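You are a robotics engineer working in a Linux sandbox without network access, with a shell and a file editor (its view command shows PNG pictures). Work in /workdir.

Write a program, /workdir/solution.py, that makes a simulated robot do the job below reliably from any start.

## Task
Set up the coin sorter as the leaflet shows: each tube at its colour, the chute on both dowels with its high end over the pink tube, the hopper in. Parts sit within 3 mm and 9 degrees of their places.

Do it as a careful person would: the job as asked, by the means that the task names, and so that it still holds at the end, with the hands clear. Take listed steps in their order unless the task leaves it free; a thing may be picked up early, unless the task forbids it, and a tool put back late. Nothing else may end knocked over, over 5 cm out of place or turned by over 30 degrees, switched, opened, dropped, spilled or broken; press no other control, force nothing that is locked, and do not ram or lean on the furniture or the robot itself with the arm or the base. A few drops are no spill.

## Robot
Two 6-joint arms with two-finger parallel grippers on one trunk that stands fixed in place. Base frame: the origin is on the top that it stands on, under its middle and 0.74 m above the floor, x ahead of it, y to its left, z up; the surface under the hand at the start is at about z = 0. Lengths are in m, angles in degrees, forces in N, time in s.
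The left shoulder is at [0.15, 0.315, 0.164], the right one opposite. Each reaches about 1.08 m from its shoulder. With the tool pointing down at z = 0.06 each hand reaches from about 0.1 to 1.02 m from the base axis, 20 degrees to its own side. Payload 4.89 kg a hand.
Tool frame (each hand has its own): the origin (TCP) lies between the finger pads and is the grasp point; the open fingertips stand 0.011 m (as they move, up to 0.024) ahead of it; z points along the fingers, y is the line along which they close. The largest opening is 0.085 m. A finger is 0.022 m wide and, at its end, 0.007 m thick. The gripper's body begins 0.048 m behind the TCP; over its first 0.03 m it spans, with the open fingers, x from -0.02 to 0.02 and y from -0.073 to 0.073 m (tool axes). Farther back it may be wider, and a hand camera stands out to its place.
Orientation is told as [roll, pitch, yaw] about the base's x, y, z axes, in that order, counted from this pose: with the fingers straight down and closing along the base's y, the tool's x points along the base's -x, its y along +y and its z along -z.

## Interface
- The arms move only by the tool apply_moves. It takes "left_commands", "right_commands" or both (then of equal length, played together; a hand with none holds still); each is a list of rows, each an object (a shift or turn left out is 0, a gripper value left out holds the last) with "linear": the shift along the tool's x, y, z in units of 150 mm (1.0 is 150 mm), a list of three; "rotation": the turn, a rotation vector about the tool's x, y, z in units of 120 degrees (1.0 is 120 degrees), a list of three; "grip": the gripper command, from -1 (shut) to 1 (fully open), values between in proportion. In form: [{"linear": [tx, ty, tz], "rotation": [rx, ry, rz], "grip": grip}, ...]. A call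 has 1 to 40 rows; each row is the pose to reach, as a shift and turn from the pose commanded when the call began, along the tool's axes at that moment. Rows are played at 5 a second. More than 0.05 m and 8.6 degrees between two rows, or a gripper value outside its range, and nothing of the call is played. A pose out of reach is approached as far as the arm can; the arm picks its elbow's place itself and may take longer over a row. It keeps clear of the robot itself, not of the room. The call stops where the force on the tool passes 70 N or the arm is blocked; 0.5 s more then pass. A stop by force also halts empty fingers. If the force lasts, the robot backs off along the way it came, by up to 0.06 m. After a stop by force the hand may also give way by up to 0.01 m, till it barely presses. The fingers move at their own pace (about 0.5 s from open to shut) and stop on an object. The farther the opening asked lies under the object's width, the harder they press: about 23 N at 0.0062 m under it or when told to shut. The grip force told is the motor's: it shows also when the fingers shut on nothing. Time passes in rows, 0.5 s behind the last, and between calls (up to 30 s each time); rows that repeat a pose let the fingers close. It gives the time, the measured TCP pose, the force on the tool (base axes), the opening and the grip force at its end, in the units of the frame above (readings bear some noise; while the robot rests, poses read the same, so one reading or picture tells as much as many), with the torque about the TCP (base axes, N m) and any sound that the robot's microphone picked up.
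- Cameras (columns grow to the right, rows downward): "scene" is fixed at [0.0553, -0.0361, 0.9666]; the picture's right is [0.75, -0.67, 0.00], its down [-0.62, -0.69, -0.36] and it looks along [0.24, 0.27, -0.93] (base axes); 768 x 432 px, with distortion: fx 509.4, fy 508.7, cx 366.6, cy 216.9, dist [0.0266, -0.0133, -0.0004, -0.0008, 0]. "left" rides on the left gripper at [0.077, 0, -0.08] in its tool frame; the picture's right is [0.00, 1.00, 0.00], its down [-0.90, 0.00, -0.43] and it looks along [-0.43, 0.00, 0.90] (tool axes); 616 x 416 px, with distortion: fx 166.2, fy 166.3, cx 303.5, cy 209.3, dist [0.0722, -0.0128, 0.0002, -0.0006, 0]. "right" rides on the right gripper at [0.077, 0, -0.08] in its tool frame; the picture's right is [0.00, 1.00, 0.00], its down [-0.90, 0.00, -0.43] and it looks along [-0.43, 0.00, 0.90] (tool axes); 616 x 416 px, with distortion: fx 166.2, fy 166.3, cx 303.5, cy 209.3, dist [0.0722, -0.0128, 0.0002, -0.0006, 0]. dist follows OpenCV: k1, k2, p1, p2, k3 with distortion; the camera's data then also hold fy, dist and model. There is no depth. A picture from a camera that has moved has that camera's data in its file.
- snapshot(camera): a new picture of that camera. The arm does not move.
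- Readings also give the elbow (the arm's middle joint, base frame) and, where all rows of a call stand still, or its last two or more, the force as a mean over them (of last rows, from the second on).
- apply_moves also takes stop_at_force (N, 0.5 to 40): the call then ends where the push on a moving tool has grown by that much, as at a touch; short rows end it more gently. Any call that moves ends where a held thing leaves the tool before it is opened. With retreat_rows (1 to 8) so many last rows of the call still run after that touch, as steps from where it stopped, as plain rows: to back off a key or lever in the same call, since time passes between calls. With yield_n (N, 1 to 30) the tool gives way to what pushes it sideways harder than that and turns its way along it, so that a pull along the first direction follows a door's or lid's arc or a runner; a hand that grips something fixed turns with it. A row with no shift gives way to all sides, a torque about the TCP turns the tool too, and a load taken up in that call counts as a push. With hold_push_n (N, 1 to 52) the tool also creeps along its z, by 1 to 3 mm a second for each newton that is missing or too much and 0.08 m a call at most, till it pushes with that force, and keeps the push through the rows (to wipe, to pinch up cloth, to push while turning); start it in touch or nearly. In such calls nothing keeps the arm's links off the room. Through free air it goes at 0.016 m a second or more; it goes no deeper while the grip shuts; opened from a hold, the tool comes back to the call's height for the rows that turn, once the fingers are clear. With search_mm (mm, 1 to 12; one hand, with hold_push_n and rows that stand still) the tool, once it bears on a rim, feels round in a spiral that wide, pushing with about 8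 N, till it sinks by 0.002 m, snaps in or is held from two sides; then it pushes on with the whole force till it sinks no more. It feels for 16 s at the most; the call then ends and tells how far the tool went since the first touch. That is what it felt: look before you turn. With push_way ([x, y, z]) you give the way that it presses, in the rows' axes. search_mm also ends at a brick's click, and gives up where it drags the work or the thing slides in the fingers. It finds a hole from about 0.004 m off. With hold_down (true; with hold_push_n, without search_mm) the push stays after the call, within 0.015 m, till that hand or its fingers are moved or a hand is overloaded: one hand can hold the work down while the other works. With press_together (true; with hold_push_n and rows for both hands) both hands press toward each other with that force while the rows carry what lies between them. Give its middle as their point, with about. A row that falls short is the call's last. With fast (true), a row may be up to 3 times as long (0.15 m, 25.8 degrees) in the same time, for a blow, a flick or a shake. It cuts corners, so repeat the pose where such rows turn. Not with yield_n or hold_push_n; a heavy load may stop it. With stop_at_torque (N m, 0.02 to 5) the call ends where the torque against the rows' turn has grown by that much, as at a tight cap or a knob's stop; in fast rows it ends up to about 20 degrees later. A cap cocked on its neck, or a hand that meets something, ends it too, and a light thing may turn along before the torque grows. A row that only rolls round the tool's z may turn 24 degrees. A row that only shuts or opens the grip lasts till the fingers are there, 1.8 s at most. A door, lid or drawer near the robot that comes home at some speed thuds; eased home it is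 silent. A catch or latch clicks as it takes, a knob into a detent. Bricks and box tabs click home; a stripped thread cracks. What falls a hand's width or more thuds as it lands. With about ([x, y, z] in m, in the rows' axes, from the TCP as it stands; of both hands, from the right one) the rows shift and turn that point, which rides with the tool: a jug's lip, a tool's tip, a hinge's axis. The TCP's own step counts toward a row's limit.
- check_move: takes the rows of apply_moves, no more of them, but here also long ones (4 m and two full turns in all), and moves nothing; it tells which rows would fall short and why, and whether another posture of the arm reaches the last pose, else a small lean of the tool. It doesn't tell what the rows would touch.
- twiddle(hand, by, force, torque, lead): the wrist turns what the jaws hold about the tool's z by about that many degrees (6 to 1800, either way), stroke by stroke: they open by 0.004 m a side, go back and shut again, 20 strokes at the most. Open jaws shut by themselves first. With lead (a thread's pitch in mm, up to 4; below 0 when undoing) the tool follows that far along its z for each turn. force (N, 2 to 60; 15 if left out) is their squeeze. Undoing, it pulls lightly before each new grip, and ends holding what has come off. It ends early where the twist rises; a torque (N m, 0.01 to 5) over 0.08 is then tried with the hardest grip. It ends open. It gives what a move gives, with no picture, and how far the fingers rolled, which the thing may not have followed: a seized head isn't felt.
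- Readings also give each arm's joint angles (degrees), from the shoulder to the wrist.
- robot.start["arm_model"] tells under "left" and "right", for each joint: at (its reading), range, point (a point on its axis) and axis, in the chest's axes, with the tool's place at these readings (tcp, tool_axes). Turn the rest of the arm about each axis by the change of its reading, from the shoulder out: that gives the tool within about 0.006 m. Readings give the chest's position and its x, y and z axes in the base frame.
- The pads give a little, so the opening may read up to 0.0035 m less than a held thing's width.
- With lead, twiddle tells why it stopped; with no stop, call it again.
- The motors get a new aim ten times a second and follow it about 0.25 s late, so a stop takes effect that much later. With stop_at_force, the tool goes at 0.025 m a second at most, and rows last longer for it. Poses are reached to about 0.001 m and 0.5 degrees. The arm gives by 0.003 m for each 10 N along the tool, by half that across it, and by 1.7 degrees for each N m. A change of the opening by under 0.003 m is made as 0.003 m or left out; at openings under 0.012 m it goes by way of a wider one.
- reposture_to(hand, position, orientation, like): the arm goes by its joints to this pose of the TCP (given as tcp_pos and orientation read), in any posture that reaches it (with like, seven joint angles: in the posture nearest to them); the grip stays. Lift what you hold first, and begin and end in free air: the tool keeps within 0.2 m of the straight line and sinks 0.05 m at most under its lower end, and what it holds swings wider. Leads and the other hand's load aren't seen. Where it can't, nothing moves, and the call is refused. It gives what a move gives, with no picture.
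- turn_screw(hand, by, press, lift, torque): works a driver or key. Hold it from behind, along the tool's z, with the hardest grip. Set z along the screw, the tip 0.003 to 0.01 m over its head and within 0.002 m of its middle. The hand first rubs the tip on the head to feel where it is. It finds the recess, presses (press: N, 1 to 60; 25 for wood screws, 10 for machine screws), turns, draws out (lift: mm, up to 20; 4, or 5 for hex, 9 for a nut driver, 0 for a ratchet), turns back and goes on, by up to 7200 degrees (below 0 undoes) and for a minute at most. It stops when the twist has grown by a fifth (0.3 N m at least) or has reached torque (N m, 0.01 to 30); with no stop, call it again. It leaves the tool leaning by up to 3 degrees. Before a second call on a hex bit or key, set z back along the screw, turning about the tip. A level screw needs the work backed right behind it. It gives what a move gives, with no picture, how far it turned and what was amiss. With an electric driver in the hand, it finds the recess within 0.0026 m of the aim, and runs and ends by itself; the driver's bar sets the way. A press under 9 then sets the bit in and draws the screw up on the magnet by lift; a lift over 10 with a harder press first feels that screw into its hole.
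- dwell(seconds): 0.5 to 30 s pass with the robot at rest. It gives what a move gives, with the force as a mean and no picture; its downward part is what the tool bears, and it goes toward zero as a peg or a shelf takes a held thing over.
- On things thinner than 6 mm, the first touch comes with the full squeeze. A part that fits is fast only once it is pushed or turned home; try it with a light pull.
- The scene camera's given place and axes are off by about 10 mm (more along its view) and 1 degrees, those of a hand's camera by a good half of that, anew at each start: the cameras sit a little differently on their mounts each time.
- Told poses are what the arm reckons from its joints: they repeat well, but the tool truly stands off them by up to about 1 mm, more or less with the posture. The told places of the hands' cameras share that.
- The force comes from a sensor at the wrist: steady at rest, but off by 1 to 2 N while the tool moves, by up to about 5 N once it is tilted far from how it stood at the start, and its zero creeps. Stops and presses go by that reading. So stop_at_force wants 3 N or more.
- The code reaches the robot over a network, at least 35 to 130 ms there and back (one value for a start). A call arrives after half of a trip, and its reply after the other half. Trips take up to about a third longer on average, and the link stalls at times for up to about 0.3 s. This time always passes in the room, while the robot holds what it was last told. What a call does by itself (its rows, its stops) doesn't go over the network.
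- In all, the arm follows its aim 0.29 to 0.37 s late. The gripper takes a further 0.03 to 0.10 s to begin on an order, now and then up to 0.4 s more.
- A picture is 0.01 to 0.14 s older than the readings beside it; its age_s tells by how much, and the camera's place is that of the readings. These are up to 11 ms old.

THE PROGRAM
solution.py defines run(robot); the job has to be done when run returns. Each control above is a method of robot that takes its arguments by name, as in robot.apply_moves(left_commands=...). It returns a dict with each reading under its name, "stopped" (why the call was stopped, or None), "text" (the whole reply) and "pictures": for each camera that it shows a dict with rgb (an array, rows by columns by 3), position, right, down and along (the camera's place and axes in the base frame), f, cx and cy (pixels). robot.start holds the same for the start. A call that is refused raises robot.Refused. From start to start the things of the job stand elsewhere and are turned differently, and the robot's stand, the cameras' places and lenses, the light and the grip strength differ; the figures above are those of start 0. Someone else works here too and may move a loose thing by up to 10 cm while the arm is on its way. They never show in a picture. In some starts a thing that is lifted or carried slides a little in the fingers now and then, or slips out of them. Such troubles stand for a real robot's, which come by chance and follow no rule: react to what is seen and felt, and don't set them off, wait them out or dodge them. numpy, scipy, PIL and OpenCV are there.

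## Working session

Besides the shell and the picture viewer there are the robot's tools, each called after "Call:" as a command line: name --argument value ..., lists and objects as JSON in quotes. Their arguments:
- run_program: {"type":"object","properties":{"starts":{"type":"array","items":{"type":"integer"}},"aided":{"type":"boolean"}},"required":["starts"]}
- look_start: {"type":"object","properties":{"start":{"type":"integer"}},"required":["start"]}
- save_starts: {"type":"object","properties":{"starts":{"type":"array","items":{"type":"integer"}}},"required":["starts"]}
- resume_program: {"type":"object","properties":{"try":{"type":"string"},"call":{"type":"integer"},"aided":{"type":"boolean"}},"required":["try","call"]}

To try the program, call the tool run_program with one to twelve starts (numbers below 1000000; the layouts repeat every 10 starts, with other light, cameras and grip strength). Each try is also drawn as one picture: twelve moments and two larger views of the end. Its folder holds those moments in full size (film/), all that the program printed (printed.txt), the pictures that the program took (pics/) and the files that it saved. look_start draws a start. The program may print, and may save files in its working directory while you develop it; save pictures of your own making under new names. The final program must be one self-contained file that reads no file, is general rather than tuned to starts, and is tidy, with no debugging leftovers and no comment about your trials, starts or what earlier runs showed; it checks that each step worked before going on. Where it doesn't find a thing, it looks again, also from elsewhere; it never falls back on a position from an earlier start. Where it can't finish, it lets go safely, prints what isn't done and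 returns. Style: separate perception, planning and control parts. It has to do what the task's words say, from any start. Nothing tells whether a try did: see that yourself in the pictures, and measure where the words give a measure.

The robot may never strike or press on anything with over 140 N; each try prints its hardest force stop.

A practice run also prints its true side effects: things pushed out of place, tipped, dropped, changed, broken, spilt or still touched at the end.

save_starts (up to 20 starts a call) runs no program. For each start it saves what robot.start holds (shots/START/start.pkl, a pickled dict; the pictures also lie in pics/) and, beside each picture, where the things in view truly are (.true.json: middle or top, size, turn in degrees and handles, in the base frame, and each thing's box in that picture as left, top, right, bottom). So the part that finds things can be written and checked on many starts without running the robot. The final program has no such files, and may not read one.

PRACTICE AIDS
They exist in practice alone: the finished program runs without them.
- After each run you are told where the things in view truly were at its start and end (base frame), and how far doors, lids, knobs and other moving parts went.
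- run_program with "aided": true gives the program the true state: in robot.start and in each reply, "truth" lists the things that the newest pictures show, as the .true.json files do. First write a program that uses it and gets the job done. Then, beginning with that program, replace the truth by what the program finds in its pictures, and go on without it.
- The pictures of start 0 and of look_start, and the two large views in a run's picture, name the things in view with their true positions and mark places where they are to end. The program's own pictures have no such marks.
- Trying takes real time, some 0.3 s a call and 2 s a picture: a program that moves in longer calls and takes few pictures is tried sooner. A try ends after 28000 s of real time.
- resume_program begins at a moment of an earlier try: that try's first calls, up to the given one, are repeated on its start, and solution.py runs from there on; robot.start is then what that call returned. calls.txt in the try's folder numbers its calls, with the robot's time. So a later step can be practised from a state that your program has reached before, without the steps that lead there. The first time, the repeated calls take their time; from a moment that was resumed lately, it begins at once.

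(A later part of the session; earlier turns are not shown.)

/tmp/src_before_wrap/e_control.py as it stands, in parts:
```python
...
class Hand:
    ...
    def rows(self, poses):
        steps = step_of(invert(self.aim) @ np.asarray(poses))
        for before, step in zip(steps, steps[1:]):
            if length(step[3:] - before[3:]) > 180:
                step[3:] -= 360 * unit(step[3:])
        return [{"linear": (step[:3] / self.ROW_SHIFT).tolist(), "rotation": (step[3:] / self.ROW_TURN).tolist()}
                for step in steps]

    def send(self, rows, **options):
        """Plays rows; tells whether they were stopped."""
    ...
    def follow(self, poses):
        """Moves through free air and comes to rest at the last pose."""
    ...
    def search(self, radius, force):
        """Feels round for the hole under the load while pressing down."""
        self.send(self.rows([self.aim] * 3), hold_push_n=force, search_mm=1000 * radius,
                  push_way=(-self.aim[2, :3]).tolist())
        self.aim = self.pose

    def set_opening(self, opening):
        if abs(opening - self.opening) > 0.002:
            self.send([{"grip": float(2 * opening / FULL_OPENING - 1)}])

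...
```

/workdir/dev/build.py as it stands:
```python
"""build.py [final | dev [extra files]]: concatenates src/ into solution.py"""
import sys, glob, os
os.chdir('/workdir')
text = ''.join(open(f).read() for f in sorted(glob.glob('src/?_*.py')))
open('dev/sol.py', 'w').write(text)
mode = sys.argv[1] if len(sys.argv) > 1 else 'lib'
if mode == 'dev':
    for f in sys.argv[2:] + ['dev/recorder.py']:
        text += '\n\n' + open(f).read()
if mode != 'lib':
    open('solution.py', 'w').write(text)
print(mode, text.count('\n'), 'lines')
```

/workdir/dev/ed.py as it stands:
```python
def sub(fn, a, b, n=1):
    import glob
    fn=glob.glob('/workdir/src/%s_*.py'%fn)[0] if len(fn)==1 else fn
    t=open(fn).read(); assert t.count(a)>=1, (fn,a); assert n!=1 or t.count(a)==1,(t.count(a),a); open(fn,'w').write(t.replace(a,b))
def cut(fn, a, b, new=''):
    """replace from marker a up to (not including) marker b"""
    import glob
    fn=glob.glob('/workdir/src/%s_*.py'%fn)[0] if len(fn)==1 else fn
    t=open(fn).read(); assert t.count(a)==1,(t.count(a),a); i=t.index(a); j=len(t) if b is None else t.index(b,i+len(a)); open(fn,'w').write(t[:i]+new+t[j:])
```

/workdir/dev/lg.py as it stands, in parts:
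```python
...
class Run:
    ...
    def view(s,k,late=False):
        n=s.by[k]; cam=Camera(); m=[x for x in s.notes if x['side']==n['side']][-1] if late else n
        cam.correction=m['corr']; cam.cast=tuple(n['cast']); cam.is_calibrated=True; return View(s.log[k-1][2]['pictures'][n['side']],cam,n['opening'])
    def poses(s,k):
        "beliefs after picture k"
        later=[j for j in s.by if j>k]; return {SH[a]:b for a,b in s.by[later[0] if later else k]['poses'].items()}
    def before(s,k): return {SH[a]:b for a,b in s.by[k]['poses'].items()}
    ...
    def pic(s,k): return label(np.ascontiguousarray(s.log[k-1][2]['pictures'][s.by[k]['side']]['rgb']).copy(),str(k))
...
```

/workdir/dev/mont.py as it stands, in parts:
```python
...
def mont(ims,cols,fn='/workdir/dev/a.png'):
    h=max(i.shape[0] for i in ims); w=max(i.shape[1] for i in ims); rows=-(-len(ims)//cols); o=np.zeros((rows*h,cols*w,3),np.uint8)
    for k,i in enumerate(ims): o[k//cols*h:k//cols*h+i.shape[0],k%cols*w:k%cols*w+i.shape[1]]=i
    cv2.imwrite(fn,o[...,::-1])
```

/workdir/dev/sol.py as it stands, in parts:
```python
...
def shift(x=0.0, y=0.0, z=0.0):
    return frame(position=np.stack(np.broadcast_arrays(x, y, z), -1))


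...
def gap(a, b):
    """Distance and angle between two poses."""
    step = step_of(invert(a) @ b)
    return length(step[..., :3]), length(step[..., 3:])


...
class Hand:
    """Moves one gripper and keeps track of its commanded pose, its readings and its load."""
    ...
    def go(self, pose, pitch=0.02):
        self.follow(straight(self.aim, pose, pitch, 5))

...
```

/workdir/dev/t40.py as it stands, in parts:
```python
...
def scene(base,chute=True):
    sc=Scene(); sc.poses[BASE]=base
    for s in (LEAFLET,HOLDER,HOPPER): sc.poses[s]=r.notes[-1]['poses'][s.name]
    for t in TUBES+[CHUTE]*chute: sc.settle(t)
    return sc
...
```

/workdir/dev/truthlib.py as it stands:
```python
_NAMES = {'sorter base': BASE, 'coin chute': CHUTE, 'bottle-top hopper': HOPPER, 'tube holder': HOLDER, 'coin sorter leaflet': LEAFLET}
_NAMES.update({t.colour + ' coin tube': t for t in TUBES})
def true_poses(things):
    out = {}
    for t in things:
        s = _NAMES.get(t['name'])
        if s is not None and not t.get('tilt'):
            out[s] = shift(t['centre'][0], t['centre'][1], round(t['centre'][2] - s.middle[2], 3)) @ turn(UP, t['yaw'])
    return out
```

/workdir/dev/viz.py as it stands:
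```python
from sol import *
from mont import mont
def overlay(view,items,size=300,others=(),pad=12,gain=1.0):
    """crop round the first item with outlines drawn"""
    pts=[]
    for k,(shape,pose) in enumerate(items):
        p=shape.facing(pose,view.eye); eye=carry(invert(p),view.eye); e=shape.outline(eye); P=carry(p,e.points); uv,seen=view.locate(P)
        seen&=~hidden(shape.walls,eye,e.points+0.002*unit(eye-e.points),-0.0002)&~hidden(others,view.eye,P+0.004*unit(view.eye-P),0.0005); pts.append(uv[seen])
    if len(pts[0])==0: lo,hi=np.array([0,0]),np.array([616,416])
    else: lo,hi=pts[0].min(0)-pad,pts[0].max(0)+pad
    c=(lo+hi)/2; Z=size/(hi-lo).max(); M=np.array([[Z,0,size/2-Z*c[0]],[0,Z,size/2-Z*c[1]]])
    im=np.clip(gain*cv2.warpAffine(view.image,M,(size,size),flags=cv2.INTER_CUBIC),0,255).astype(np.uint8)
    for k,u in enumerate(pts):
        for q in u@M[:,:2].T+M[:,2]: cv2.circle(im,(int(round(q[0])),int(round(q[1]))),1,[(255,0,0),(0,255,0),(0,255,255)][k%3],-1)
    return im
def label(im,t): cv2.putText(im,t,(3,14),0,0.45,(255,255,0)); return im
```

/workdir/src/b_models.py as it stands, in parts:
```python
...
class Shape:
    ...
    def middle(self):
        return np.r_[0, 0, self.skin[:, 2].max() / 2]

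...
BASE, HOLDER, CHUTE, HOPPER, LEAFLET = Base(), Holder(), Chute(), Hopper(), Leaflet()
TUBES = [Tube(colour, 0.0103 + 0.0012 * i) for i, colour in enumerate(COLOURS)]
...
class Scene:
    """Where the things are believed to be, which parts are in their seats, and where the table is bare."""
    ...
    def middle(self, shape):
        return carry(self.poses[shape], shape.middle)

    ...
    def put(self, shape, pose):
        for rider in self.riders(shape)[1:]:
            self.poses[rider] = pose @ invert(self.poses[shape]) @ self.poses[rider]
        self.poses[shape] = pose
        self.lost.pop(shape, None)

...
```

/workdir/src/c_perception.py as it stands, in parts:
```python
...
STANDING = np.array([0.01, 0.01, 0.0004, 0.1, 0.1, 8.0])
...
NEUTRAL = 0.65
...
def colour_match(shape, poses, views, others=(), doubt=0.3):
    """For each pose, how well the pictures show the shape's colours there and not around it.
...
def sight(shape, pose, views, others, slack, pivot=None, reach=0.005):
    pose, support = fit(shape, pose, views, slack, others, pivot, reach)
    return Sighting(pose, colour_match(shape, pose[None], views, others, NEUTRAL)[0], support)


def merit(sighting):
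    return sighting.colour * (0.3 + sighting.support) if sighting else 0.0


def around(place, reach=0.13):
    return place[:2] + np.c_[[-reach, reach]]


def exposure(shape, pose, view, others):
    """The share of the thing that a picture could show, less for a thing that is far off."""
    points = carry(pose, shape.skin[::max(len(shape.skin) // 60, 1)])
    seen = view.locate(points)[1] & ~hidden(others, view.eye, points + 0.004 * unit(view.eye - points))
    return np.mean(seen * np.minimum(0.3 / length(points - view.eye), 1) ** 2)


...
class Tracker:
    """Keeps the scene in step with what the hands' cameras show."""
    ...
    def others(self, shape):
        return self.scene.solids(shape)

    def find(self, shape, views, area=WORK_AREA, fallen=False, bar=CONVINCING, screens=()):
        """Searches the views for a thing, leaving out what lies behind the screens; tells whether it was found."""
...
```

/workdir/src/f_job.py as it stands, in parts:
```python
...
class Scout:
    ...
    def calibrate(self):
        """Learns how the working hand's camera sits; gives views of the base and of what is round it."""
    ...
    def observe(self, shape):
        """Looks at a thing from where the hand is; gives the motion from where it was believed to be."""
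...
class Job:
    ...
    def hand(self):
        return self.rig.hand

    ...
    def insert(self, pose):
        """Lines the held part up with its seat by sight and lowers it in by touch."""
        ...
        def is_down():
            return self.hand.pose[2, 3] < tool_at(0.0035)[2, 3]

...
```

View /workdir/dev/a.png

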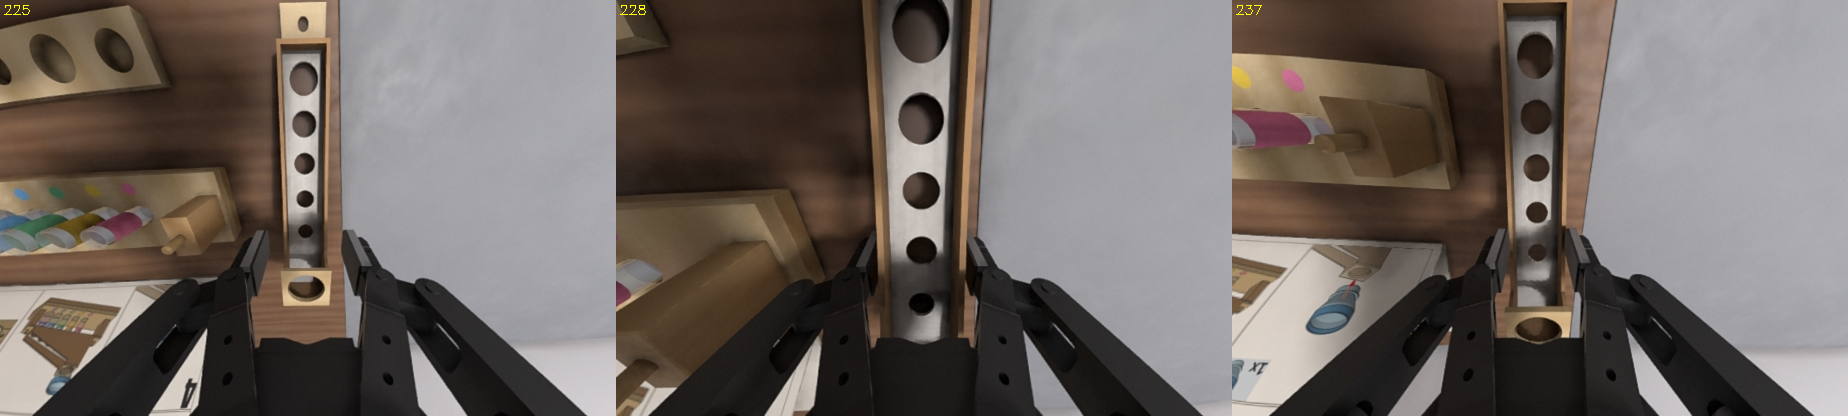

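```bash
cd /workdir; cut -c1-150 runs/029_start68/trace.txt | sed -n '/^yellow/,/^chute/p' | grep -v "held\|stop_at_force\|confirm base"; grep -h search_mm runs/0[12]*/trace.txt | cut -c1-175 | tail -22
```

```text
yellow tube
   approach yellow tube right cost 0.7 tilt 0/0 seat 6s
   [169] confirm yellow tube True c0.84 s0.47 m0.65 err -1.3 -0.2 0.4
   [172] confirm yellow tube True c0.73 s0.41 m0.52 err -0.9 0.1 0.2
Trouble: the yellow tube slipped out of the fingers.
yellow tube
     askew c0.80 s0.35 m0.52 err -1.4 0.5 0.4 tilt 1.6/2
     askew c0.79 s0.35 m0.52 err -1.4 0.5 0.3 tilt 1.6/2
   [187] find yellow tube 2 True c0.81 s0.29 m0.47 err -1.2 1.4 3.8 tilt 0.0/2  6.8s
     askew c0.84 s0.42 m0.61 err -1.3 0.2 0.8 tilt 1.2/2
     askew c0.84 s0.42 m0.61 err -1.3 0.2 0.8 tilt 1.2/2
   [197] find yellow tube 3 True c0.87 s0.37 m0.58 err -1.5 0.3 0.5 tilt 0.1/2  5.3s
   approach yellow tube right cost 0.4 tilt 0/0 seat 11s
   [201] confirm yellow tube True c0.89 s0.31 m0.54 err -1.6 0.0 0.4 tilt 0.1/2
   [204] confirm yellow tube True c0.74 s0.35 m0.48 err -1.6 0.0 0.5 tilt 0.1/2
Trouble: the yellow tube slipped out of the fingers.
yellow tube
     askew none
     askew none
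   [216] find yellow tube 2 True c0.96 s0.42 m0.69 err -1.2 0.1 -0.4 tilt 90.0/90 at [0.144, 0.071, 0.012]  6.4s
     askew none
     askew none
   [226] find yellow tube 3 True c0.95 s0.46 m0.72 err -1.1 -0.1 -0.3 tilt 90.0/90 at [0.144, 0.071, 0.012]  6.6s
   approach yellow tube right cost 9.5 tilt 0/0 RELAY 31s
   [230] confirm yellow tube True c0.84 s0.44 m0.62 err -0.9 -0.1 -0.3 tilt 90.0/90 at [0.144, 0.071, 0.012]
   [233] confirm yellow tube True c0.84 s0.49 m0.66 err -0.8 -0.3 -0.3 tilt 90.0/90 at [0.144, 0.071, 0.012]
   let go yellow tube over seat -7.2
   [245] confirm yellow tube True c0.83 s0.45 m0.62 err -1.5 0.1 -0.5 tilt 90.0/90 at [0.134, 0.13, 0.012]
yellow tube
   approach yellow tube right cost 9.0 tilt 45/45 RELAY 17s
   [248] confirm yellow tube True c0.76 s0.49 m0.60 err -1.6 0.2 -0.4 tilt 90.0/90 at [0.134, 0.13, 0.012]
   [251] find yellow tube 1 True c0.78 s0.21 m0.40 err -1.5 34.5 -0.9 tilt 90.0/90 at [0.134, 0.13, 0.012]  0.5s
   [251] confirm yellow tube True c0.78 s0.22 m0.40 err -1.5 34.5 -0.9 tilt 90.0/90 at [0.134, 0.13, 0.012]
Trouble: the yellow tube is not between the fingers.
pink tube
   approach pink tube right cost 0.4 tilt 0/0 seat 12s
   [257] confirm pink tube True c0.90 s0.43 m0.66 err -1.1 -0.4 -0.2
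   [260] confirm pink tube True c0.90 s0.39 m0.62 err -1.0 -0.5 -0.2
   let go pink tube over seat 0.9
   [276] sits pink tube True c0.85 s0.17 m0.40 err -1.1 0.7 0.6
yellow tube
   approach yellow tube left cost 9.9 tilt 45/45 RELAY 19s
   [283] find yellow tube 1 False c0.83 s0.00 m0.25 err -16.2 26.8 -0.5 tilt 90.0/90 at [0.067, 0.111, 0.012]  0.5s
   [283] confirm yellow tube False c0.26 s0.00 m0.08 err 65.5 53.5 -0.9 tilt 90.0/90 at [0.067, 0.111, 0.012]
Trouble: the yellow tube is not where it was.
yellow tube
     askew none
     askew c0.72 s0.17 m0.34 err 224.3 120.0 53.1 tilt 16.6/90 at [0.067, 0.111, 0.012]
   [292] find yellow tube 2 True c0.97 s0.38 m0.66 err 0.3 -0.4 -0.4 tilt 90.0/90 at [0.067, 0.111, 0.012]  6.4s
     askew none
     askew none
   [302] find yellow tube 3 True c0.96 s0.41 m0.68 err 0.2 -0.5 -0.0 tilt 90.0/90 at [0.067, 0.111, 0.012] -> err 0.2 -0.5 0.0 tilt 90.0/90 at [0.067,
   approach yellow tube left cost 10.3 tilt 0/0 RELAY 22s
   [307] confirm yellow tube True c0.97 s0.39 m0.67 err -0.1 -0.4 0.0 tilt 90.0/90 at [0.067, 0.111, 0.012]
   [310] confirm yellow tube True c0.95 s0.47 m0.73 err 0.2 -0.3 -0.2 tilt 90.0/90 at [0.067, 0.111, 0.012]
Trouble: the yellow tube slipped out of the fingers.
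yellow tube
     askew c0.71 s0.18 m0.34 err 237.5 124.3 47.3 tilt 19.0/90 at [0.056, 0.104, 0.012]
     askew none
   [326] find yellow tube 2 True c0.96 s0.46 m0.73 err -0.2 -0.6 -0.3 tilt 90.0/90 at [0.056, 0.104, 0.012]  6.3s
     askew none
     askew none
   [336] find yellow tube 3 True c0.89 s0.45 m0.67 err -0.4 -0.6 0.1 tilt 90.0/90 at [0.056, 0.104, 0.012]  1.8s
   approach yellow tube left cost 9.4 tilt 0/0 RELAY 31s
   [341] confirm yellow tube True c0.80 s0.47 m0.62 err -0.3 -0.6 0.1 tilt 90.0/90 at [0.056, 0.104, 0.012]
   [344] confirm yellow tube True c0.83 s0.46 m0.63 err -0.1 -0.6 -0.1 tilt 90.0/90 at [0.056, 0.104, 0.012]
   let go yellow tube over seat -6.7
   [356] confirm yellow tube True c0.84 s0.49 m0.66 err 0.3 -1.0 -0.4 tilt 90.0/90 at [0.132, 0.132, 0.012]
yellow tube
   approach yellow tube right cost 9.2 tilt 45/45 RELAY 25s
   [363] confirm yellow tube True c0.75 s0.55 m0.64 err -0.6 0.0 -0.1 tilt 90.0/90 at [0.132, 0.132, 0.012]
   [366] find yellow tube 1 True c0.84 s0.17 m0.40 err 7.6 -12.4 -0.9 tilt 90.0/90 at [0.132, 0.132, 0.012]  0.6s
   [366] confirm yellow tube True c0.84 s0.16 m0.39 err 7.6 -12.4 -0.9 tilt 90.0/90 at [0.132, 0.132, 0.012]
Trouble: the yellow tube is not between the fingers.
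yellow tube
   approach yellow tube right cost 8.7 tilt 45/45 RELAY 17s
   [371] find yellow tube 1 True c0.98 s0.39 m0.67 err -0.8 -0.3 -0.6 tilt 90.0/90 at [0.132, 0.132, 0.012]  0.7s
   [371] confirm yellow tube True c0.98 s0.39 m0.68 err -0.8 -0.3 -0.6 tilt 90.0/90 at [0.132, 0.132, 0.012]
   approach yellow tube right cost 9.0 tilt 45/45 RELAY 22s
   [375] confirm yellow tube True c0.89 s0.45 m0.67 err -0.0 -0.4 -0.7 tilt 90.0/90 at [0.132, 0.132, 0.012]
   [378] confirm yellow tube True c0.82 s0.55 m0.69 err -0.3 -0.1 -0.7 tilt 90.0/90 at [0.132, 0.132, 0.012]
   let go yellow tube over seat -18.9
   [391] confirm yellow tube True c0.85 s0.48 m0.66 err -0.5 0.3 -0.2
   [391] find base 1 False c0.80 s0.22 m0.42 err 57.5 -83.8 0.0 yaw 82.74  0.7s
yellow tube
   approach yellow tube right cost 0.4 tilt 0/0 seat 9s
   [394] confirm yellow tube True c0.83 s0.54 m0.70 err -1.1 0.1 -0.2
   [397] confirm yellow tube True c0.70 s0.46 m0.53 err -1.3 0.1 -0.2
   let go yellow tube over seat 0.9
   [413] sits yellow tube True c0.86 s0.18 m0.41 err -0.7 0.3 0.5
chute
   [91] t195 right {'hold_push_n': 8, 'search_mm': 4.0} [0.3476, 0.1379, 0.0728] F [3.0, 8.1, 6.7] w 0.0272  []
   [116] t247 right {'hold_push_n': 8, 'search_mm': 4.0} [0.3506, 0.1649, 0.0724] F [5.2, 6.9, 5.3] w 0.0244  []
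   [89] t172 right {'hold_push_n': 8, 'search_mm': 4.0} [0.3346, 0.2243, 0.0741] F [-0.5, 0.3, 2.1] w 0.0271 stopped in row 3 (right hand): it sank and bears again, or i []
   [133] t252 right {'hold_push_n': 8, 'search_mm': 4.0} [0.3493, 0.1669, 0.0728] F [0.5, 0.4, 0.2] w 0.0251 stopped in row 3 (right hand): it sank and bears again, or i []
   [238] t431 left {'hold_push_n': 8, 'search_mm': 4.0} [0.352, 0.1463, 0.1243] F [-0.8, -0.4, 0.3] w 0.0432 stopped in row 3 (left hand): it sank and bears again, or is []
   [215] t364 right {'hold_push_n': 8, 'search_mm': 4.0} [0.391, 0.1463, 0.15] F [-0.7, -0.9, 0.9] w 0.0437 stopped in row 3 (right hand): it sank and bears again, or i []
   [286] t498 left {'hold_push_n': 8, 'search_mm': 4.0} [0.3423, 0.1766, 0.1435] F [-0.1, 1.7, 7.1] w 0.044  []
   [299] t521 left {'hold_push_n': 8, 'search_mm': 4.0} [0.3457, 0.1706, 0.1476] F [5.5, 5.5, 6.7] w 0.0448  []
   [312] t544 left {'hold_push_n': 8, 'search_mm': 4.0} [0.3494, 0.1689, 0.1424] F [1.1, 0.9, 2.2] w 0.0464 stopped in row 3 (left hand): it sank and bears again, or is []
   [171] t318 left {'hold_push_n': 8, 'search_mm': 4.0} [0.3552, 0.13, 0.0732] F [1.1, 0.6, 1.4] w 0.0227 stopped in row 3 (left hand): it sank and bears again, or is []
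   [254] t464 left {'hold_push_n': 8, 'search_mm': 4.0} [0.3638, 0.052, 0.2196] F [3.4, -2.6, 7.3] w 0.0524  []
   [242] t432 left {'hold_push_n': 8, 'search_mm': 4.0} [0.3548, 0.1958, 0.1237] F [-0.7, 0.1, 1.6] w 0.0435 stopped in row 3 (left hand): it sank and bears again, or is []
   [233] t436 right {'hold_push_n': 8, 'search_mm': 4.0} [0.3129, 0.1794, 0.0738] F [0.2, -0.6, 0.5] w 0.0205 stopped in row 3 (right hand): it sank and bears again, or i []
   [319] t600 right {'hold_push_n': 8, 'search_mm': 4.0} [0.3878, 0.2146, 0.1269] F [-0.9, 0.4, 0.3] w 0.042 stopped in row 3 (right hand): it sank and bears again, or i []
   [242] t413 right {'hold_push_n': 8, 'search_mm': 4.0} [0.3889, 0.2151, 0.1274] F [-1.2, 0.0, 1.9] w 0.0435 stopped in row 3 (right hand): it sank and bears again, or i []
   [162] t330 right {'hold_push_n': 8, 'search_mm': 4.0} [0.3365, 0.1894, 0.0704] F [-8.7, -3.2, 8.2] w 0.0248  []
   [117] t254 right {'hold_push_n': 8, 'search_mm': 4.0} [0.338, 0.2396, 0.0737] F [0.0, 0.1, 1.1] w 0.03 stopped in row 3 (right hand): it sank and bears again, or i []
```

```bash
cd /workdir/dev; cat > t43.py <<'E'
from lg import *
np.set_printoptions(suppress=True)
d=lambda s:'none' if s is None else 'c%.2f s%.2f m%.2f'%(s.colour,s.support,merit(s))
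ims=[]
for name,ks in (('029_start68',(251,366,378,391)),('026_start103',(221,276))):
    r=Run(name)
    for k in ks:
        v=r.view(k); sc=Scene(); sc.poses=r.before(k); t=Tracker(sc); s=BASE if k==391 else TUBES[1]
        p=sc.poses[s]; a=sight(s,p,[v],t.others(s),STANDING)
        print(name,k,'fixed',d(sight(s,p,[v],t.others(s),STANDING/100)),'fit',d(a),(1000*gap(p,a.pose)[0]).round(1),'exposure %.2f'%exposure(s,p,v,t.others(s)))
        ims.append(np.hstack([r.pic(k),overlay(v,[(s,p)],416,pad=40,gain=1.3)]))
    del r
mont(ims,2)
E
python build.py; python t43.py
```

```text
lib 1962 lines
029_start68 251 fixed c0.43 s0.29 m0.25 fit c0.42 s0.33 m0.27 0.5 exposure 1.00
029_start68 366 fixed c0.45 s0.36 m0.30 fit c0.45 s0.40 m0.32 1.4 exposure 1.00
029_start68 378 fixed c0.81 s0.48 m0.63 fit c0.82 s0.55 m0.69 0.4 exposure 1.00
029_start68 391 fixed c0.43 s0.39 m0.30 fit c0.41 s0.45 m0.31 1.1 exposure 0.52
026_start103 221 fixed c0.74 s0.12 m0.31 fit c0.77 s0.14 m0.33 21.7 exposure 1.00
026_start103 276 fixed c0.43 s0.17 m0.20 fit c0.57 s0.34 m0.37 1.8 exposure 1.00
```

View /workdir/dev/a.png

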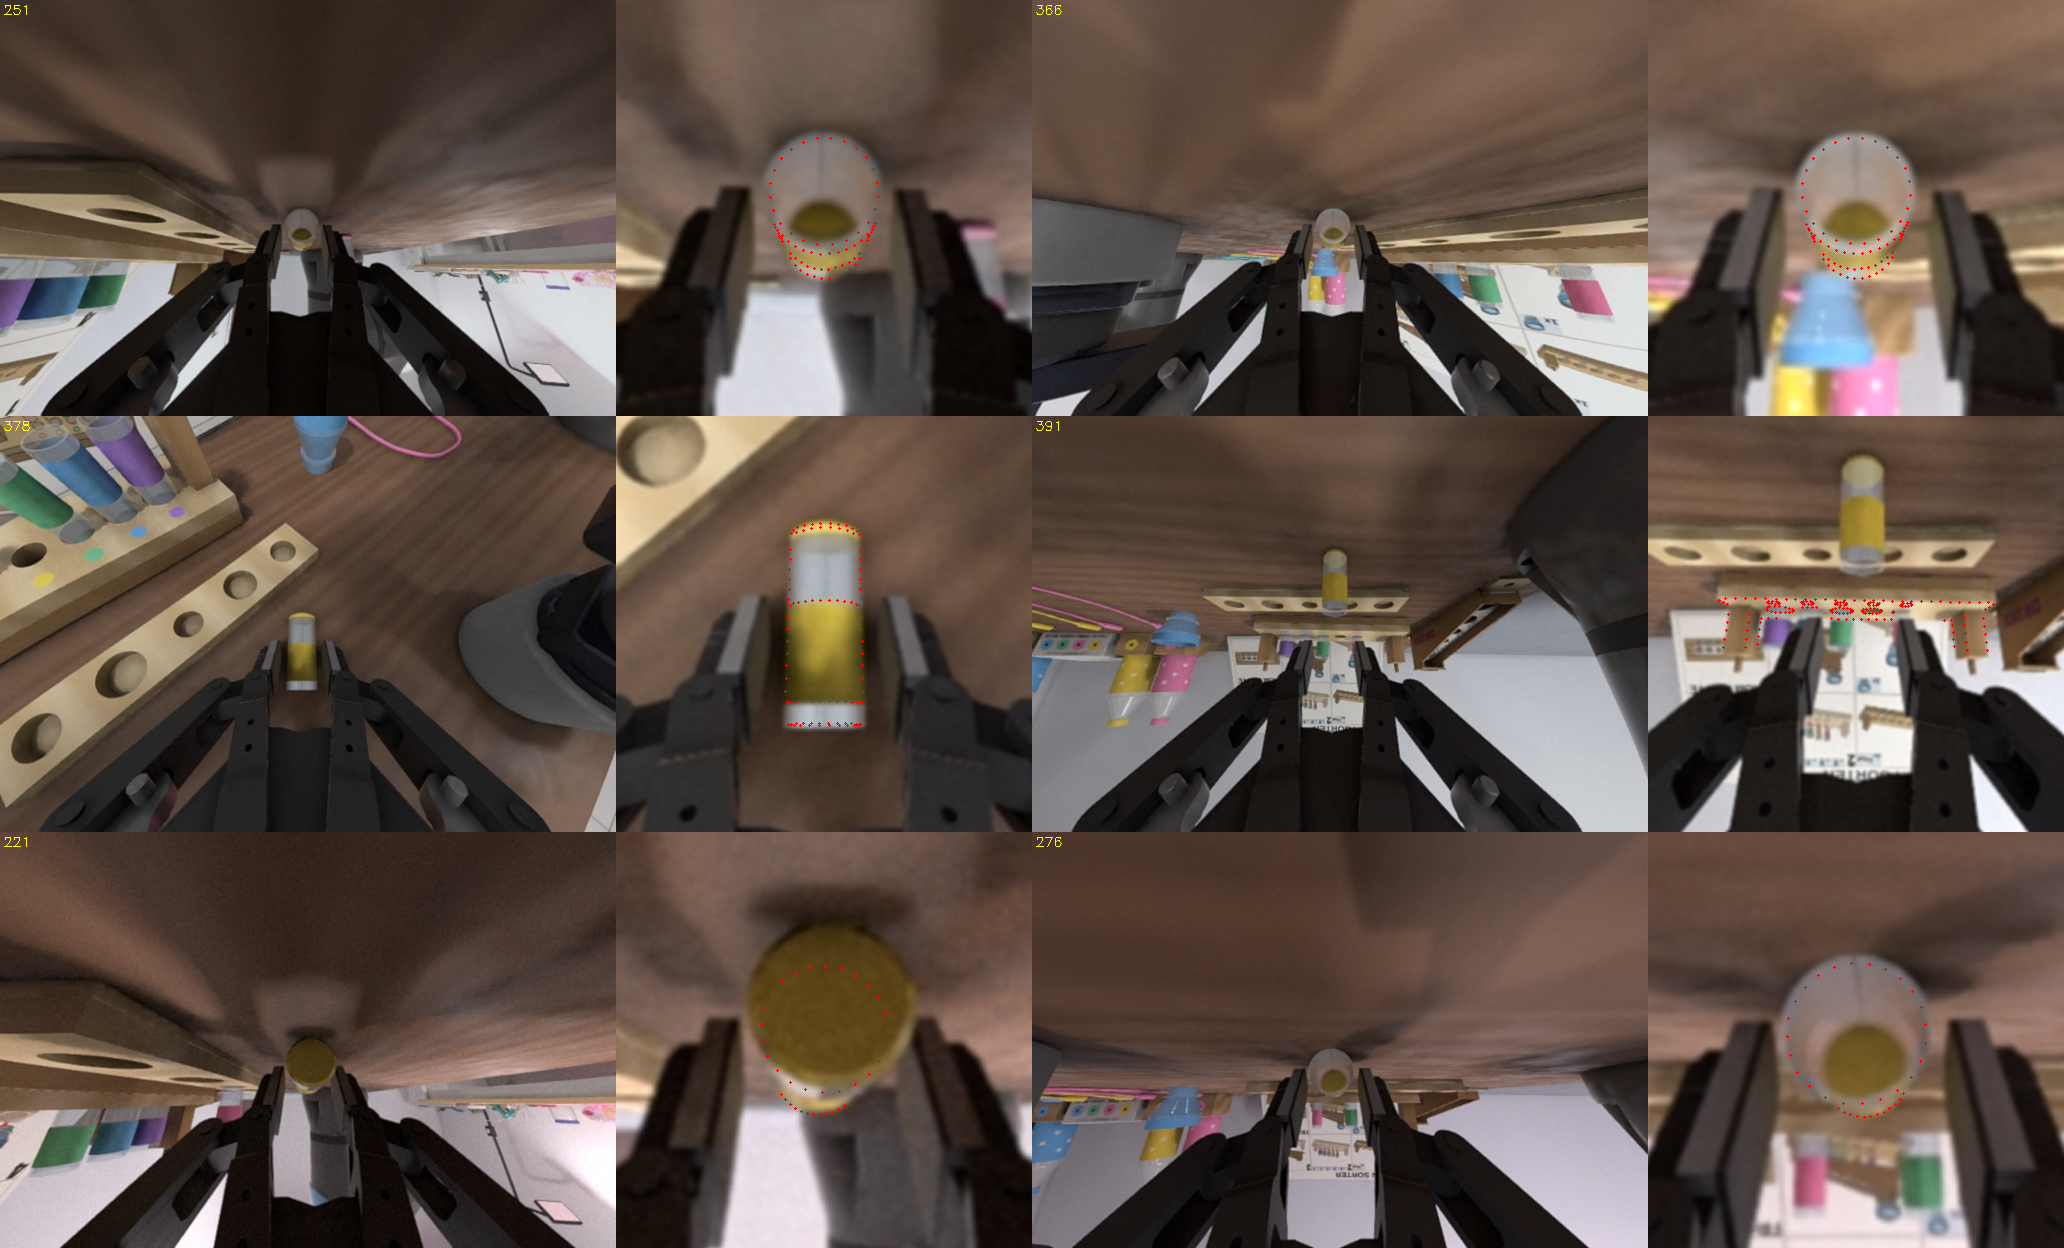

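```bash
cd /workdir; python - <<'E'
import sys; sys.path.insert(0,'/workdir/dev')
from ed import sub,cut
cut('c','    def confirm(self, shape, views):','    def calibrate(self, views):','''    def follow(self, shape, views, sighting):
        """Searches round a thing that shows poorly where it was; tells whether it shows clearly better elsewhere."""
        whole = self.scene.whole(shape)
        margin, least = (0.08, self.CONVINCING) if len(views) > 1 else (0.2, self.STRIKING)
        return self.find(whole, views, around(self.scene.middle(whole)), True, max(merit(sighting) + margin, least))

    def confirm(self, shape, views):
        """Refines the pose of a thing that should be in the views, following it if it was moved."""
        sighting = sight(shape, self.scene.poses[shape], views, self.others(shape), STANDING)
        if merit(sighting) < self.CONVINCING + 0.06 and self.follow(shape, views, sighting):
            return True
        if merit(sighting) > self.CONVINCING:
            self.scene.put(shape, sighting.pose)
        return merit(sighting) > self.CONVINCING

    def watch(self, view, *left_out):
        """Follows loose things that the view shows to have left their places."""
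        for shape, pose in list(self.scene.poses.items()):
            others = self.others(shape)
            if shape in left_out or shape in self.scene.seated or exposure(shape, pose, view, others) < 0.5:
                continue
            if colour_match(shape, pose[None], [view], others, NEUTRAL)[0] < 0.45:
                self.follow(shape, [view], sight(shape, pose, [view], others, STANDING / 100))

''')
sub('c','    CONVINCING, PROMISING = 0.36, 0.27','    PROMISING, CONVINCING, STRIKING = 0.27, 0.36, 0.45')
sub('f','''    def observe(self, shape):''','''    def observe(self, shape, must_show=True):''')
sub('f','''        if not self.tracker.confirm(shape, [view]):
''','''        if not self.tracker.confirm(shape, [view]) and must_show:
''')
sub('f','''        pick = self.scout.observe(part) @ pick
''','''        pick = self.scout.observe(part, must_show=False) @ pick
''')
sub('f','''            self.hand.search(0.004, 8)
            return is_down()
''','''            self.hand.press(8, rows=8)
            if not is_down():
                self.hand.press(8, search_mm=4)
            return is_down()
''')
cut('e','    def search(self, radius, force):','    def set_opening(','''    def press(self, force, rows=3, **search):
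        """Presses the load down steadily; with search_mm it also feels round for the hole."""
        self.send(self.rows([self.aim] * rows), hold_push_n=force, push_way=(-self.aim[2, :3]).tolist(), **search)
        self.aim = self.pose

''')
sub('f','ROUNDS_PER_PART = 14','ROUNDS_PER_PART = 20')
E
awk 'length>120' src/*.py; grep -n "search" src/e_control.py src/f_job.py; grep -h "find .* 1 True" runs/0[12]*/trace.txt | awk '{for(i=1;i<=NF;i++) if($i ~ /^m0/) print $3, $i}' | sort | awk '{a[$1]=a[$1]" "$2} END{for(k in a) print k,a[k]}'
```

```text
src/e_control.py:104:    def press(self, force, rows=3, **search):
src/e_control.py:105:        """Presses the load down steadily; with search_mm it also feels round for the hole."""
src/e_control.py:106:        self.send(self.rows([self.aim] * rows), hold_push_n=force, push_way=(-self.aim[2, :3]).tolist(), **search)
src/f_job.py:235:                self.hand.press(8, search_mm=4)
purple  m0.39 m0.68 m0.73 m0.74 m0.75 m0.80 m0.80 m0.80 m0.81 m0.81 m0.82 m0.83
hopper  m0.36 m0.37 m0.38 m0.40 m0.40 m0.40 m0.41 m0.41 m0.43 m0.45 m0.57 m0.59 m0.61 m0.62 m0.63 m0.64 m0.65 m0.66 m0.66 m0.68
chute  m0.54 m0.73 m0.76
base  m0.56 m0.58 m0.59 m0.59 m0.60 m0.60 m0.61 m0.63 m0.63 m0.64 m0.64 m0.64 m0.64 m0.64 m0.67 m0.67 m0.67 m0.68 m0.68 m0.69 m0.83 m0.85 m0.90 m0.92 m0.93
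yellow  m0.40 m0.40 m0.45 m0.51 m0.61 m0.65 m0.67
pink  m0.57 m0.58
holder  m0.66 m0.79
green  m0.36 m0.38 m0.38 m0.40 m0.42
blue  m0.37 m0.48 m0.58 m0.59 m0.62 m0.62 m0.63 m0.68 m0.70
```

```bash
cd /workdir; cat > dev/offs.py <<'E'
_f0 = Hand.feel; _rng = np.random.default_rng()
def _feel(self, pose, force, pitch=0.0015):
    if self.load and force == 4:
        a, r = _rng.uniform(0, 6.283), _rng.uniform(0.0008, 0.0022)
        self.bias = shift(r * np.cos(a), r * np.sin(a)); print('   BIAS %.1f mm' % (1000 * r))
        self.go(self.bias @ self.aim)
    if self.load and force in (4, 8): pose = self.bias @ pose
    return _f0(self, pose, force, pitch)
Hand.feel = _feel
E
./dev/mk dev/offs.py
```

```text
dev 2124 lines
```

Call:
run_program --starts '[70,71,72,73,74,75,76,77]' --aided true

```text
start 70: the program ran to its end; ended at 547 s after 317 calls; force stops 0; side effects: none; picture: runs/030_start70/film.png
truly, at the start (base frame, m): sorter base middle [0.382, 0.192, 0.051], turned -104.0 degrees; pink coin tube middle [0.245, 0.122, 0.035], turned 95.0 degrees; yellow coin tube middle [0.165, 0.107, 0.03], turned -1.0 degrees; green coin tube middle [0.079, 0.132, 0.03], turned 46.0 degrees; blue coin tube middle [0.147, 0.179, 0.03], turned 100.0 degrees; purple coin tube middle [0.241, 0.176, 0.035], turned 95.0 degrees; coin chute middle [0.292, 0.414, 0.046], turned 176.0 degrees; bottle-top hopper middle [0.266, -0.107, 0.028], turned 90.0 degrees; coin sorter leaflet middle [0.588, 0.13, 0.133], turned -94.0 degrees; pink plug middle [0.352, -0.152, 0.006], turned -90.0 degrees; pink plug middle [0.352, -0.248, 0.006], turned -90.0 degrees
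truly, at the end (base frame, m): sorter base middle [0.382, 0.192, 0.051], turned -104.0 degrees; yellow coin tube middle [0.386, 0.208, 0.048], turned 35.0 degrees; green coin tube middle [0.377, 0.172, 0.048], turned 90.0 degrees; blue coin tube middle [0.368, 0.138, 0.048], turned 118.0 degrees; purple coin tube middle [0.359, 0.102, 0.048], turned 87.0 degrees; coin chute middle [0.382, 0.192, 0.13], turned -104.0 degrees; bottle-top hopper middle [0.406, 0.282, 0.191], turned 139.0 degrees
hopper
None
The coin sorter is set up.
calls 317 pics 80 real 1167 cpu 133

start 71: the program ran to its end; ended at 540 s after 298 calls; force stops 0; side effects: none; picture: runs/030_start71/film.png
truly, at the start (base frame, m): sorter base middle [0.348, 0.202, 0.051], turned -93.0 degrees; pink coin tube middle [0.137, 0.108, 0.03], turned 63.0 degrees; yellow coin tube middle [0.241, -0.018, 0.03], turned 115.0 degrees; green coin tube middle [0.153, 0.297, 0.03], turned -112.0 degrees; blue coin tube middle [0.062, 0.212, 0.03], turned 63.0 degrees; purple coin tube middle [0.127, 0.225, 0.03], turned 142.0 degrees; coin chute middle [0.334, 0.444, 0.046], turned 174.0 degrees; bottle-top hopper middle [0.356, -0.019, 0.028], turned 54.0 degrees; coin sorter leaflet middle [0.563, 0.086, 0.133], turned -95.0 degrees; pink plug middle [0.352, -0.152, 0.006], turned -90.0 degrees; tube holder middle [0.208, 0.19, 0.007], turned -90.0 degrees
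truly, at the end (base frame, m): sorter base middle [0.348, 0.203, 0.051], turned -93.0 degrees; yellow coin tube middle [0.349, 0.219, 0.048], turned 123.0 degrees; green coin tube middle [0.347, 0.183, 0.048], turned 156.0 degrees; blue coin tube middle [0.345, 0.146, 0.048], turned 37.0 degrees; purple coin tube middle [0.343, 0.11, 0.048], turned 25.0 degrees; coin chute middle [0.348, 0.202, 0.13], turned -93.0 degrees; bottle-top hopper middle [0.353, 0.294, 0.191], turned 91.0 degrees
hopper
None
The coin sorter is set up.
calls 298 pics 73 real 1161 cpu 127

start 72: the program ran to its end; ended at 556 s after 303 calls; force stops 0; side effects: none; picture: runs/030_start72/film.png
truly, at the start (base frame, m): sorter base middle [0.365, 0.194, 0.051], turned -72.0 degrees; pink coin tube middle [0.125, 0.161, 0.03], turned 81.0 degrees; yellow coin tube middle [0.213, 0.003, 0.03], turned -24.0 degrees; blue coin tube middle [0.127, 0.076, 0.03], turned -156.0 degrees; purple coin tube middle [0.157, 0.223, 0.03], turned -88.0 degrees; coin chute middle [0.303, 0.463, 0.046], turned 149.0 degrees; bottle-top hopper middle [0.263, -0.064, 0.028], turned -18.0 degrees; coin sorter leaflet middle [0.595, 0.154, 0.133], turned -85.0 degrees; pink plug middle [0.352, -0.152, 0.006], turned -90.0 degrees; tube holder middle [0.208, 0.19, 0.007], turned -90.0 degrees; pink plug middle [0.352, -0.248, 0.006], turned -90.0 degrees; pink lead middle [0.249, -0.2, 0.003]; yellow plug middle [0.352, -0.292, 0.006], turned -90.0 degrees
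truly, at the end (base frame, m): sorter base middle [0.368, 0.184, 0.051], turned -73.0 degrees; yellow coin tube middle [0.363, 0.2, 0.048], turned -20.0 degrees; green coin tube middle [0.374, 0.165, 0.048], turned -21.0 degrees; blue coin tube middle [0.384, 0.131, 0.048], turned -149.0 degrees; purple coin tube middle [0.394, 0.096, 0.048], turned -87.0 degrees; coin chute middle [0.367, 0.184, 0.13], turned -73.0 degrees; bottle-top hopper middle [0.34, 0.271, 0.191], turned 30.0 degrees
hopper
None
The coin sorter is set up.
calls 303 pics 75 real 1117 cpu 129

start 73: the program ran to its end; ended at 616 s after 332 calls; force stops 0; side effects: none; picture: runs/030_start73/film.png
truly, at the start (base frame, m): sorter base middle [0.342, 0.168, 0.051], turned 97.0 degrees; pink coin tube middle [0.201, 0.178, 0.035], turned 92.0 degrees; yellow coin tube middle [0.128, 0.149, 0.03], turned -104.0 degrees; green coin tube middle [0.233, 0.338, 0.03], turned -34.0 degrees; blue coin tube middle [0.072, 0.178, 0.03], turned 43.0 degrees; purple coin tube middle [0.16, 0.224, 0.03], turned 87.0 degrees; coin chute middle [0.442, 0.41, 0.046], turned 173.0 degrees; bottle-top hopper middle [0.248, -0.086, 0.028], turned -64.0 degrees; coin sorter leaflet middle [0.594, 0.137, 0.133], turned -88.0 degrees; pink plug middle [0.352, -0.152, 0.006], turned -90.0 degrees; pink plug middle [0.352, -0.248, 0.006], turned -90.0 degrees; pink lead middle [0.249, -0.2, 0.003]; tube holder middle [0.201, 0.178, 0.007], turned -88.0 degrees; yellow plug middle [0.352, -0.292, 0.006], turned -90.0 degrees
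truly, at the end (base frame, m): sorter base middle [0.346, 0.162, 0.051], turned 97.0 degrees; green coin tube middle [0.343, 0.182, 0.048], turned -35.0 degrees; blue coin tube middle [0.339, 0.218, 0.048], turned 12.0 degrees; purple coin tube middle [0.334, 0.254, 0.048], turned 163.0 degrees; coin chute middle [0.345, 0.162, 0.13], turned 97.0 degrees; bottle-top hopper middle [0.356, 0.071, 0.191], turned -39.0 degrees
hopper
None
The coin sorter is set up.
calls 332 pics 83 real 1218 cpu 147

start 74: the program ran to its end; ended at 553 s after 310 calls; force stops 0; side effects: none; picture: runs/030_start74/film.png
truly, at the start (base frame, m): sorter base middle [0.361, 0.271, 0.051], turned 105.0 degrees; pink coin tube middle [0.244, 0.233, 0.03], turned 37.0 degrees; yellow coin tube middle [0.227, 0.056, 0.03], turned 179.0 degrees; green coin tube middle [0.187, 0.476, 0.03], turned 84.0 degrees; blue coin tube middle [0.17, 0.181, 0.03], turned -54.0 degrees; purple coin tube middle [0.141, 0.283, 0.03], turned -43.0 degrees; coin chute middle [0.366, 0.493, 0.046], turned -2.0 degrees; bottle-top hopper middle [0.121, 0.048, 0.028], turned -160.0 degrees; coin sorter leaflet middle [0.567, 0.147, 0.133], turned -88.0 degrees; pink plug middle [0.352, -0.102, 0.006], turned -90.0 degrees; pink plug middle [0.352, -0.198, 0.006], turned -90.0 degrees; pink lead middle [0.249, -0.15, 0.003]; tube holder middle [0.208, 0.24, 0.007], turned -90.0 degrees; yellow plug middle [0.352, -0.242, 0.006], turned -90.0 degrees
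truly, at the end (base frame, m): sorter base middle [0.364, 0.265, 0.051], turned 106.0 degrees; pink coin tube middle [0.378, 0.215, 0.048], turned 23.0 degrees; yellow coin tube middle [0.368, 0.249, 0.048], turned 178.0 degrees; green coin tube middle [0.358, 0.284, 0.048], turned -139.0 degrees; blue coin tube middle [0.348, 0.319, 0.048], turned -58.0 degrees; purple coin tube middle [0.338, 0.354, 0.048], turned -61.0 degrees; coin chute middle [0.364, 0.264, 0.13], turned 106.0 degrees; bottle-top hopper middle [0.389, 0.175, 0.191], turned -94.0 degrees
hopper
None
The coin sorter is set up.
calls 310 pics 73 real 1138 cpu 117

start 75: the program ran to its end; ended at 520 s after 293 calls; force stops 0; side effects: none; picture: runs/030_start75/film.png
truly, at the start (base frame, m): sorter base middle [0.352, 0.146, 0.051], turned 98.0 degrees; pink coin tube middle [0.228, 0.183, 0.035], turned 86.0 degrees; yellow coin tube middle [0.051, 0.13, 0.03], turned -82.0 degrees; green coin tube middle [0.265, 0.397, 0.03], turned -77.0 degrees; blue coin tube middle [0.155, 0.204, 0.03], turned -116.0 degrees; purple coin tube middle [0.149, 0.292, 0.03], turned -7.0 degrees; coin chute middle [0.298, 0.455, 0.046], turned 0.0 degrees; bottle-top hopper middle [0.263, -0.062, 0.028], turned -118.0 degrees; coin sorter leaflet middle [0.574, 0.096, 0.133], turned -85.0 degrees; pink plug middle [0.352, -0.152, 0.006], turned -90.0 degrees; tube holder middle [0.228, 0.183, 0.007], turned -94.0 degrees; pink lead middle [0.249, -0.2, 0.003]; pink plug middle [0.352, -0.248, 0.006], turned -90.0 degrees
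truly, at the end (base frame, m): sorter base middle [0.352, 0.146, 0.051], turned 99.0 degrees; pink coin tube middle [0.36, 0.095, 0.048], turned 83.0 degrees; yellow coin tube middle [0.355, 0.13, 0.048], turned -20.0 degrees; green coin tube middle [0.348, 0.166, 0.048], turned -74.0 degrees; blue coin tube middle [0.344, 0.202, 0.048], turned -135.0 degrees; purple coin tube middle [0.337, 0.237, 0.048], turned -2.0 degrees; coin chute middle [0.352, 0.147, 0.13], turned 99.0 degrees; bottle-top hopper middle [0.365, 0.056, 0.191], turned -102.0 degrees
hopper
None
The coin sorter is set up.
calls 293 pics 73 real 1108 cpu 125

start 76: the program ran to its end; ended at 704 s after 394 calls; force stops 0; side effects: none; picture: runs/030_start76/film.png
truly, at the start (base frame, m): sorter base middle [0.376, 0.48, 0.051], turned -94.0 degrees; pink coin tube middle [0.208, 0.595, 0.03], turned 100.0 degrees; yellow coin tube middle [0.182, 0.384, 0.03], turned -18.0 degrees; green coin tube middle [0.256, 0.54, 0.035], turned 92.0 degrees; blue coin tube middle [0.262, 0.378, 0.035], turned 92.0 degrees; purple coin tube middle [0.143, 0.608, 0.03], turned 106.0 degrees; coin chute middle [0.386, 0.727, 0.046], turned 176.0 degrees; bottle-top hopper middle [0.077, 0.24, 0.028], turned -76.0 degrees; pink plug middle [0.352, 0.052, 0.006], turned -90.0 degrees; yellow plug middle [0.352, 0.008, 0.006], turned -90.0 degrees; pink plug middle [0.352, 0.148, 0.006], turned -90.0 degrees; yellow plug middle [0.352, -0.088, 0.006], turned -90.0 degrees; pink lead middle [0.249, 0.1, 0.003]; yellow lead middle [0.248, -0.04, 0.003]
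truly, at the end (base frame, m): sorter base middle [0.416, 0.388, 0.051], turned -94.0 degrees; pink coin tube middle [0.419, 0.44, 0.048], turned 63.0 degrees; yellow coin tube middle [0.417, 0.403, 0.048], turned -43.0 degrees; green coin tube middle [0.414, 0.368, 0.048], turned 40.0 degrees; blue coin tube middle [0.412, 0.332, 0.048], turned 16.0 degrees; purple coin tube middle [0.41, 0.296, 0.048], turned 57.0 degrees; coin chute middle [0.416, 0.387, 0.13], turned -94.0 degrees; bottle-top hopper middle [0.422, 0.478, 0.191], turned 94.0 degrees
hopper
None
The coin sorter is set up.
calls 394 pics 95 real 1243 cpu 97

start 77: the program ran to its end; ended at 698 s after 374 calls; force stops 0; side effects: none; picture: runs/030_start77/film.png
truly, at the start (base frame, m): sorter base middle [0.355, 0.182, 0.051], turned -99.0 degrees; pink coin tube middle [0.234, 0.231, 0.03], turned 24.0 degrees; yellow coin tube middle [0.195, 0.045, 0.03], turned -37.0 degrees; green coin tube middle [0.233, 0.449, 0.03], turned 38.0 degrees; blue coin tube middle [0.082, 0.199, 0.03], turned 155.0 degrees; purple coin tube middle [0.119, 0.252, 0.03], turned -5.0 degrees; coin chute middle [0.377, 0.502, 0.046], turned 104.0 degrees; bottle-top hopper middle [0.332, -0.076, 0.028], turned 58.0 degrees; coin sorter leaflet middle [0.566, 0.222, 0.133], turned -93.0 degrees; pink plug middle [0.352, -0.152, 0.006], turned -90.0 degrees; pink plug middle [0.352, -0.248, 0.006], turned -90.0 degrees; pink lead middle [0.249, -0.2, 0.003]; yellow plug middle [0.352, -0.292, 0.006], turned -90.0 degrees; tube holder middle [0.196, 0.232, 0.007], turned -89.0 degrees
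truly, at the end (base frame, m): sorter base middle [0.355, 0.182, 0.051], turned -99.0 degrees; pink coin tube middle [0.363, 0.233, 0.048], turned 6.0 degrees; yellow coin tube middle [0.357, 0.197, 0.048], turned -47.0 degrees; green coin tube middle [0.352, 0.161, 0.048], turned 11.0 degrees; blue coin tube middle [0.346, 0.126, 0.048], turned 128.0 degrees; purple coin tube middle [0.342, 0.091, 0.048], turned -135.0 degrees; coin chute middle [0.356, 0.182, 0.13], turned -99.0 degrees; bottle-top hopper middle [0.371, 0.273, 0.191], turned 114.0 degrees
hopper
None
The coin sorter is set up.
calls 374 pics 92 real 1364 cpu 147
```

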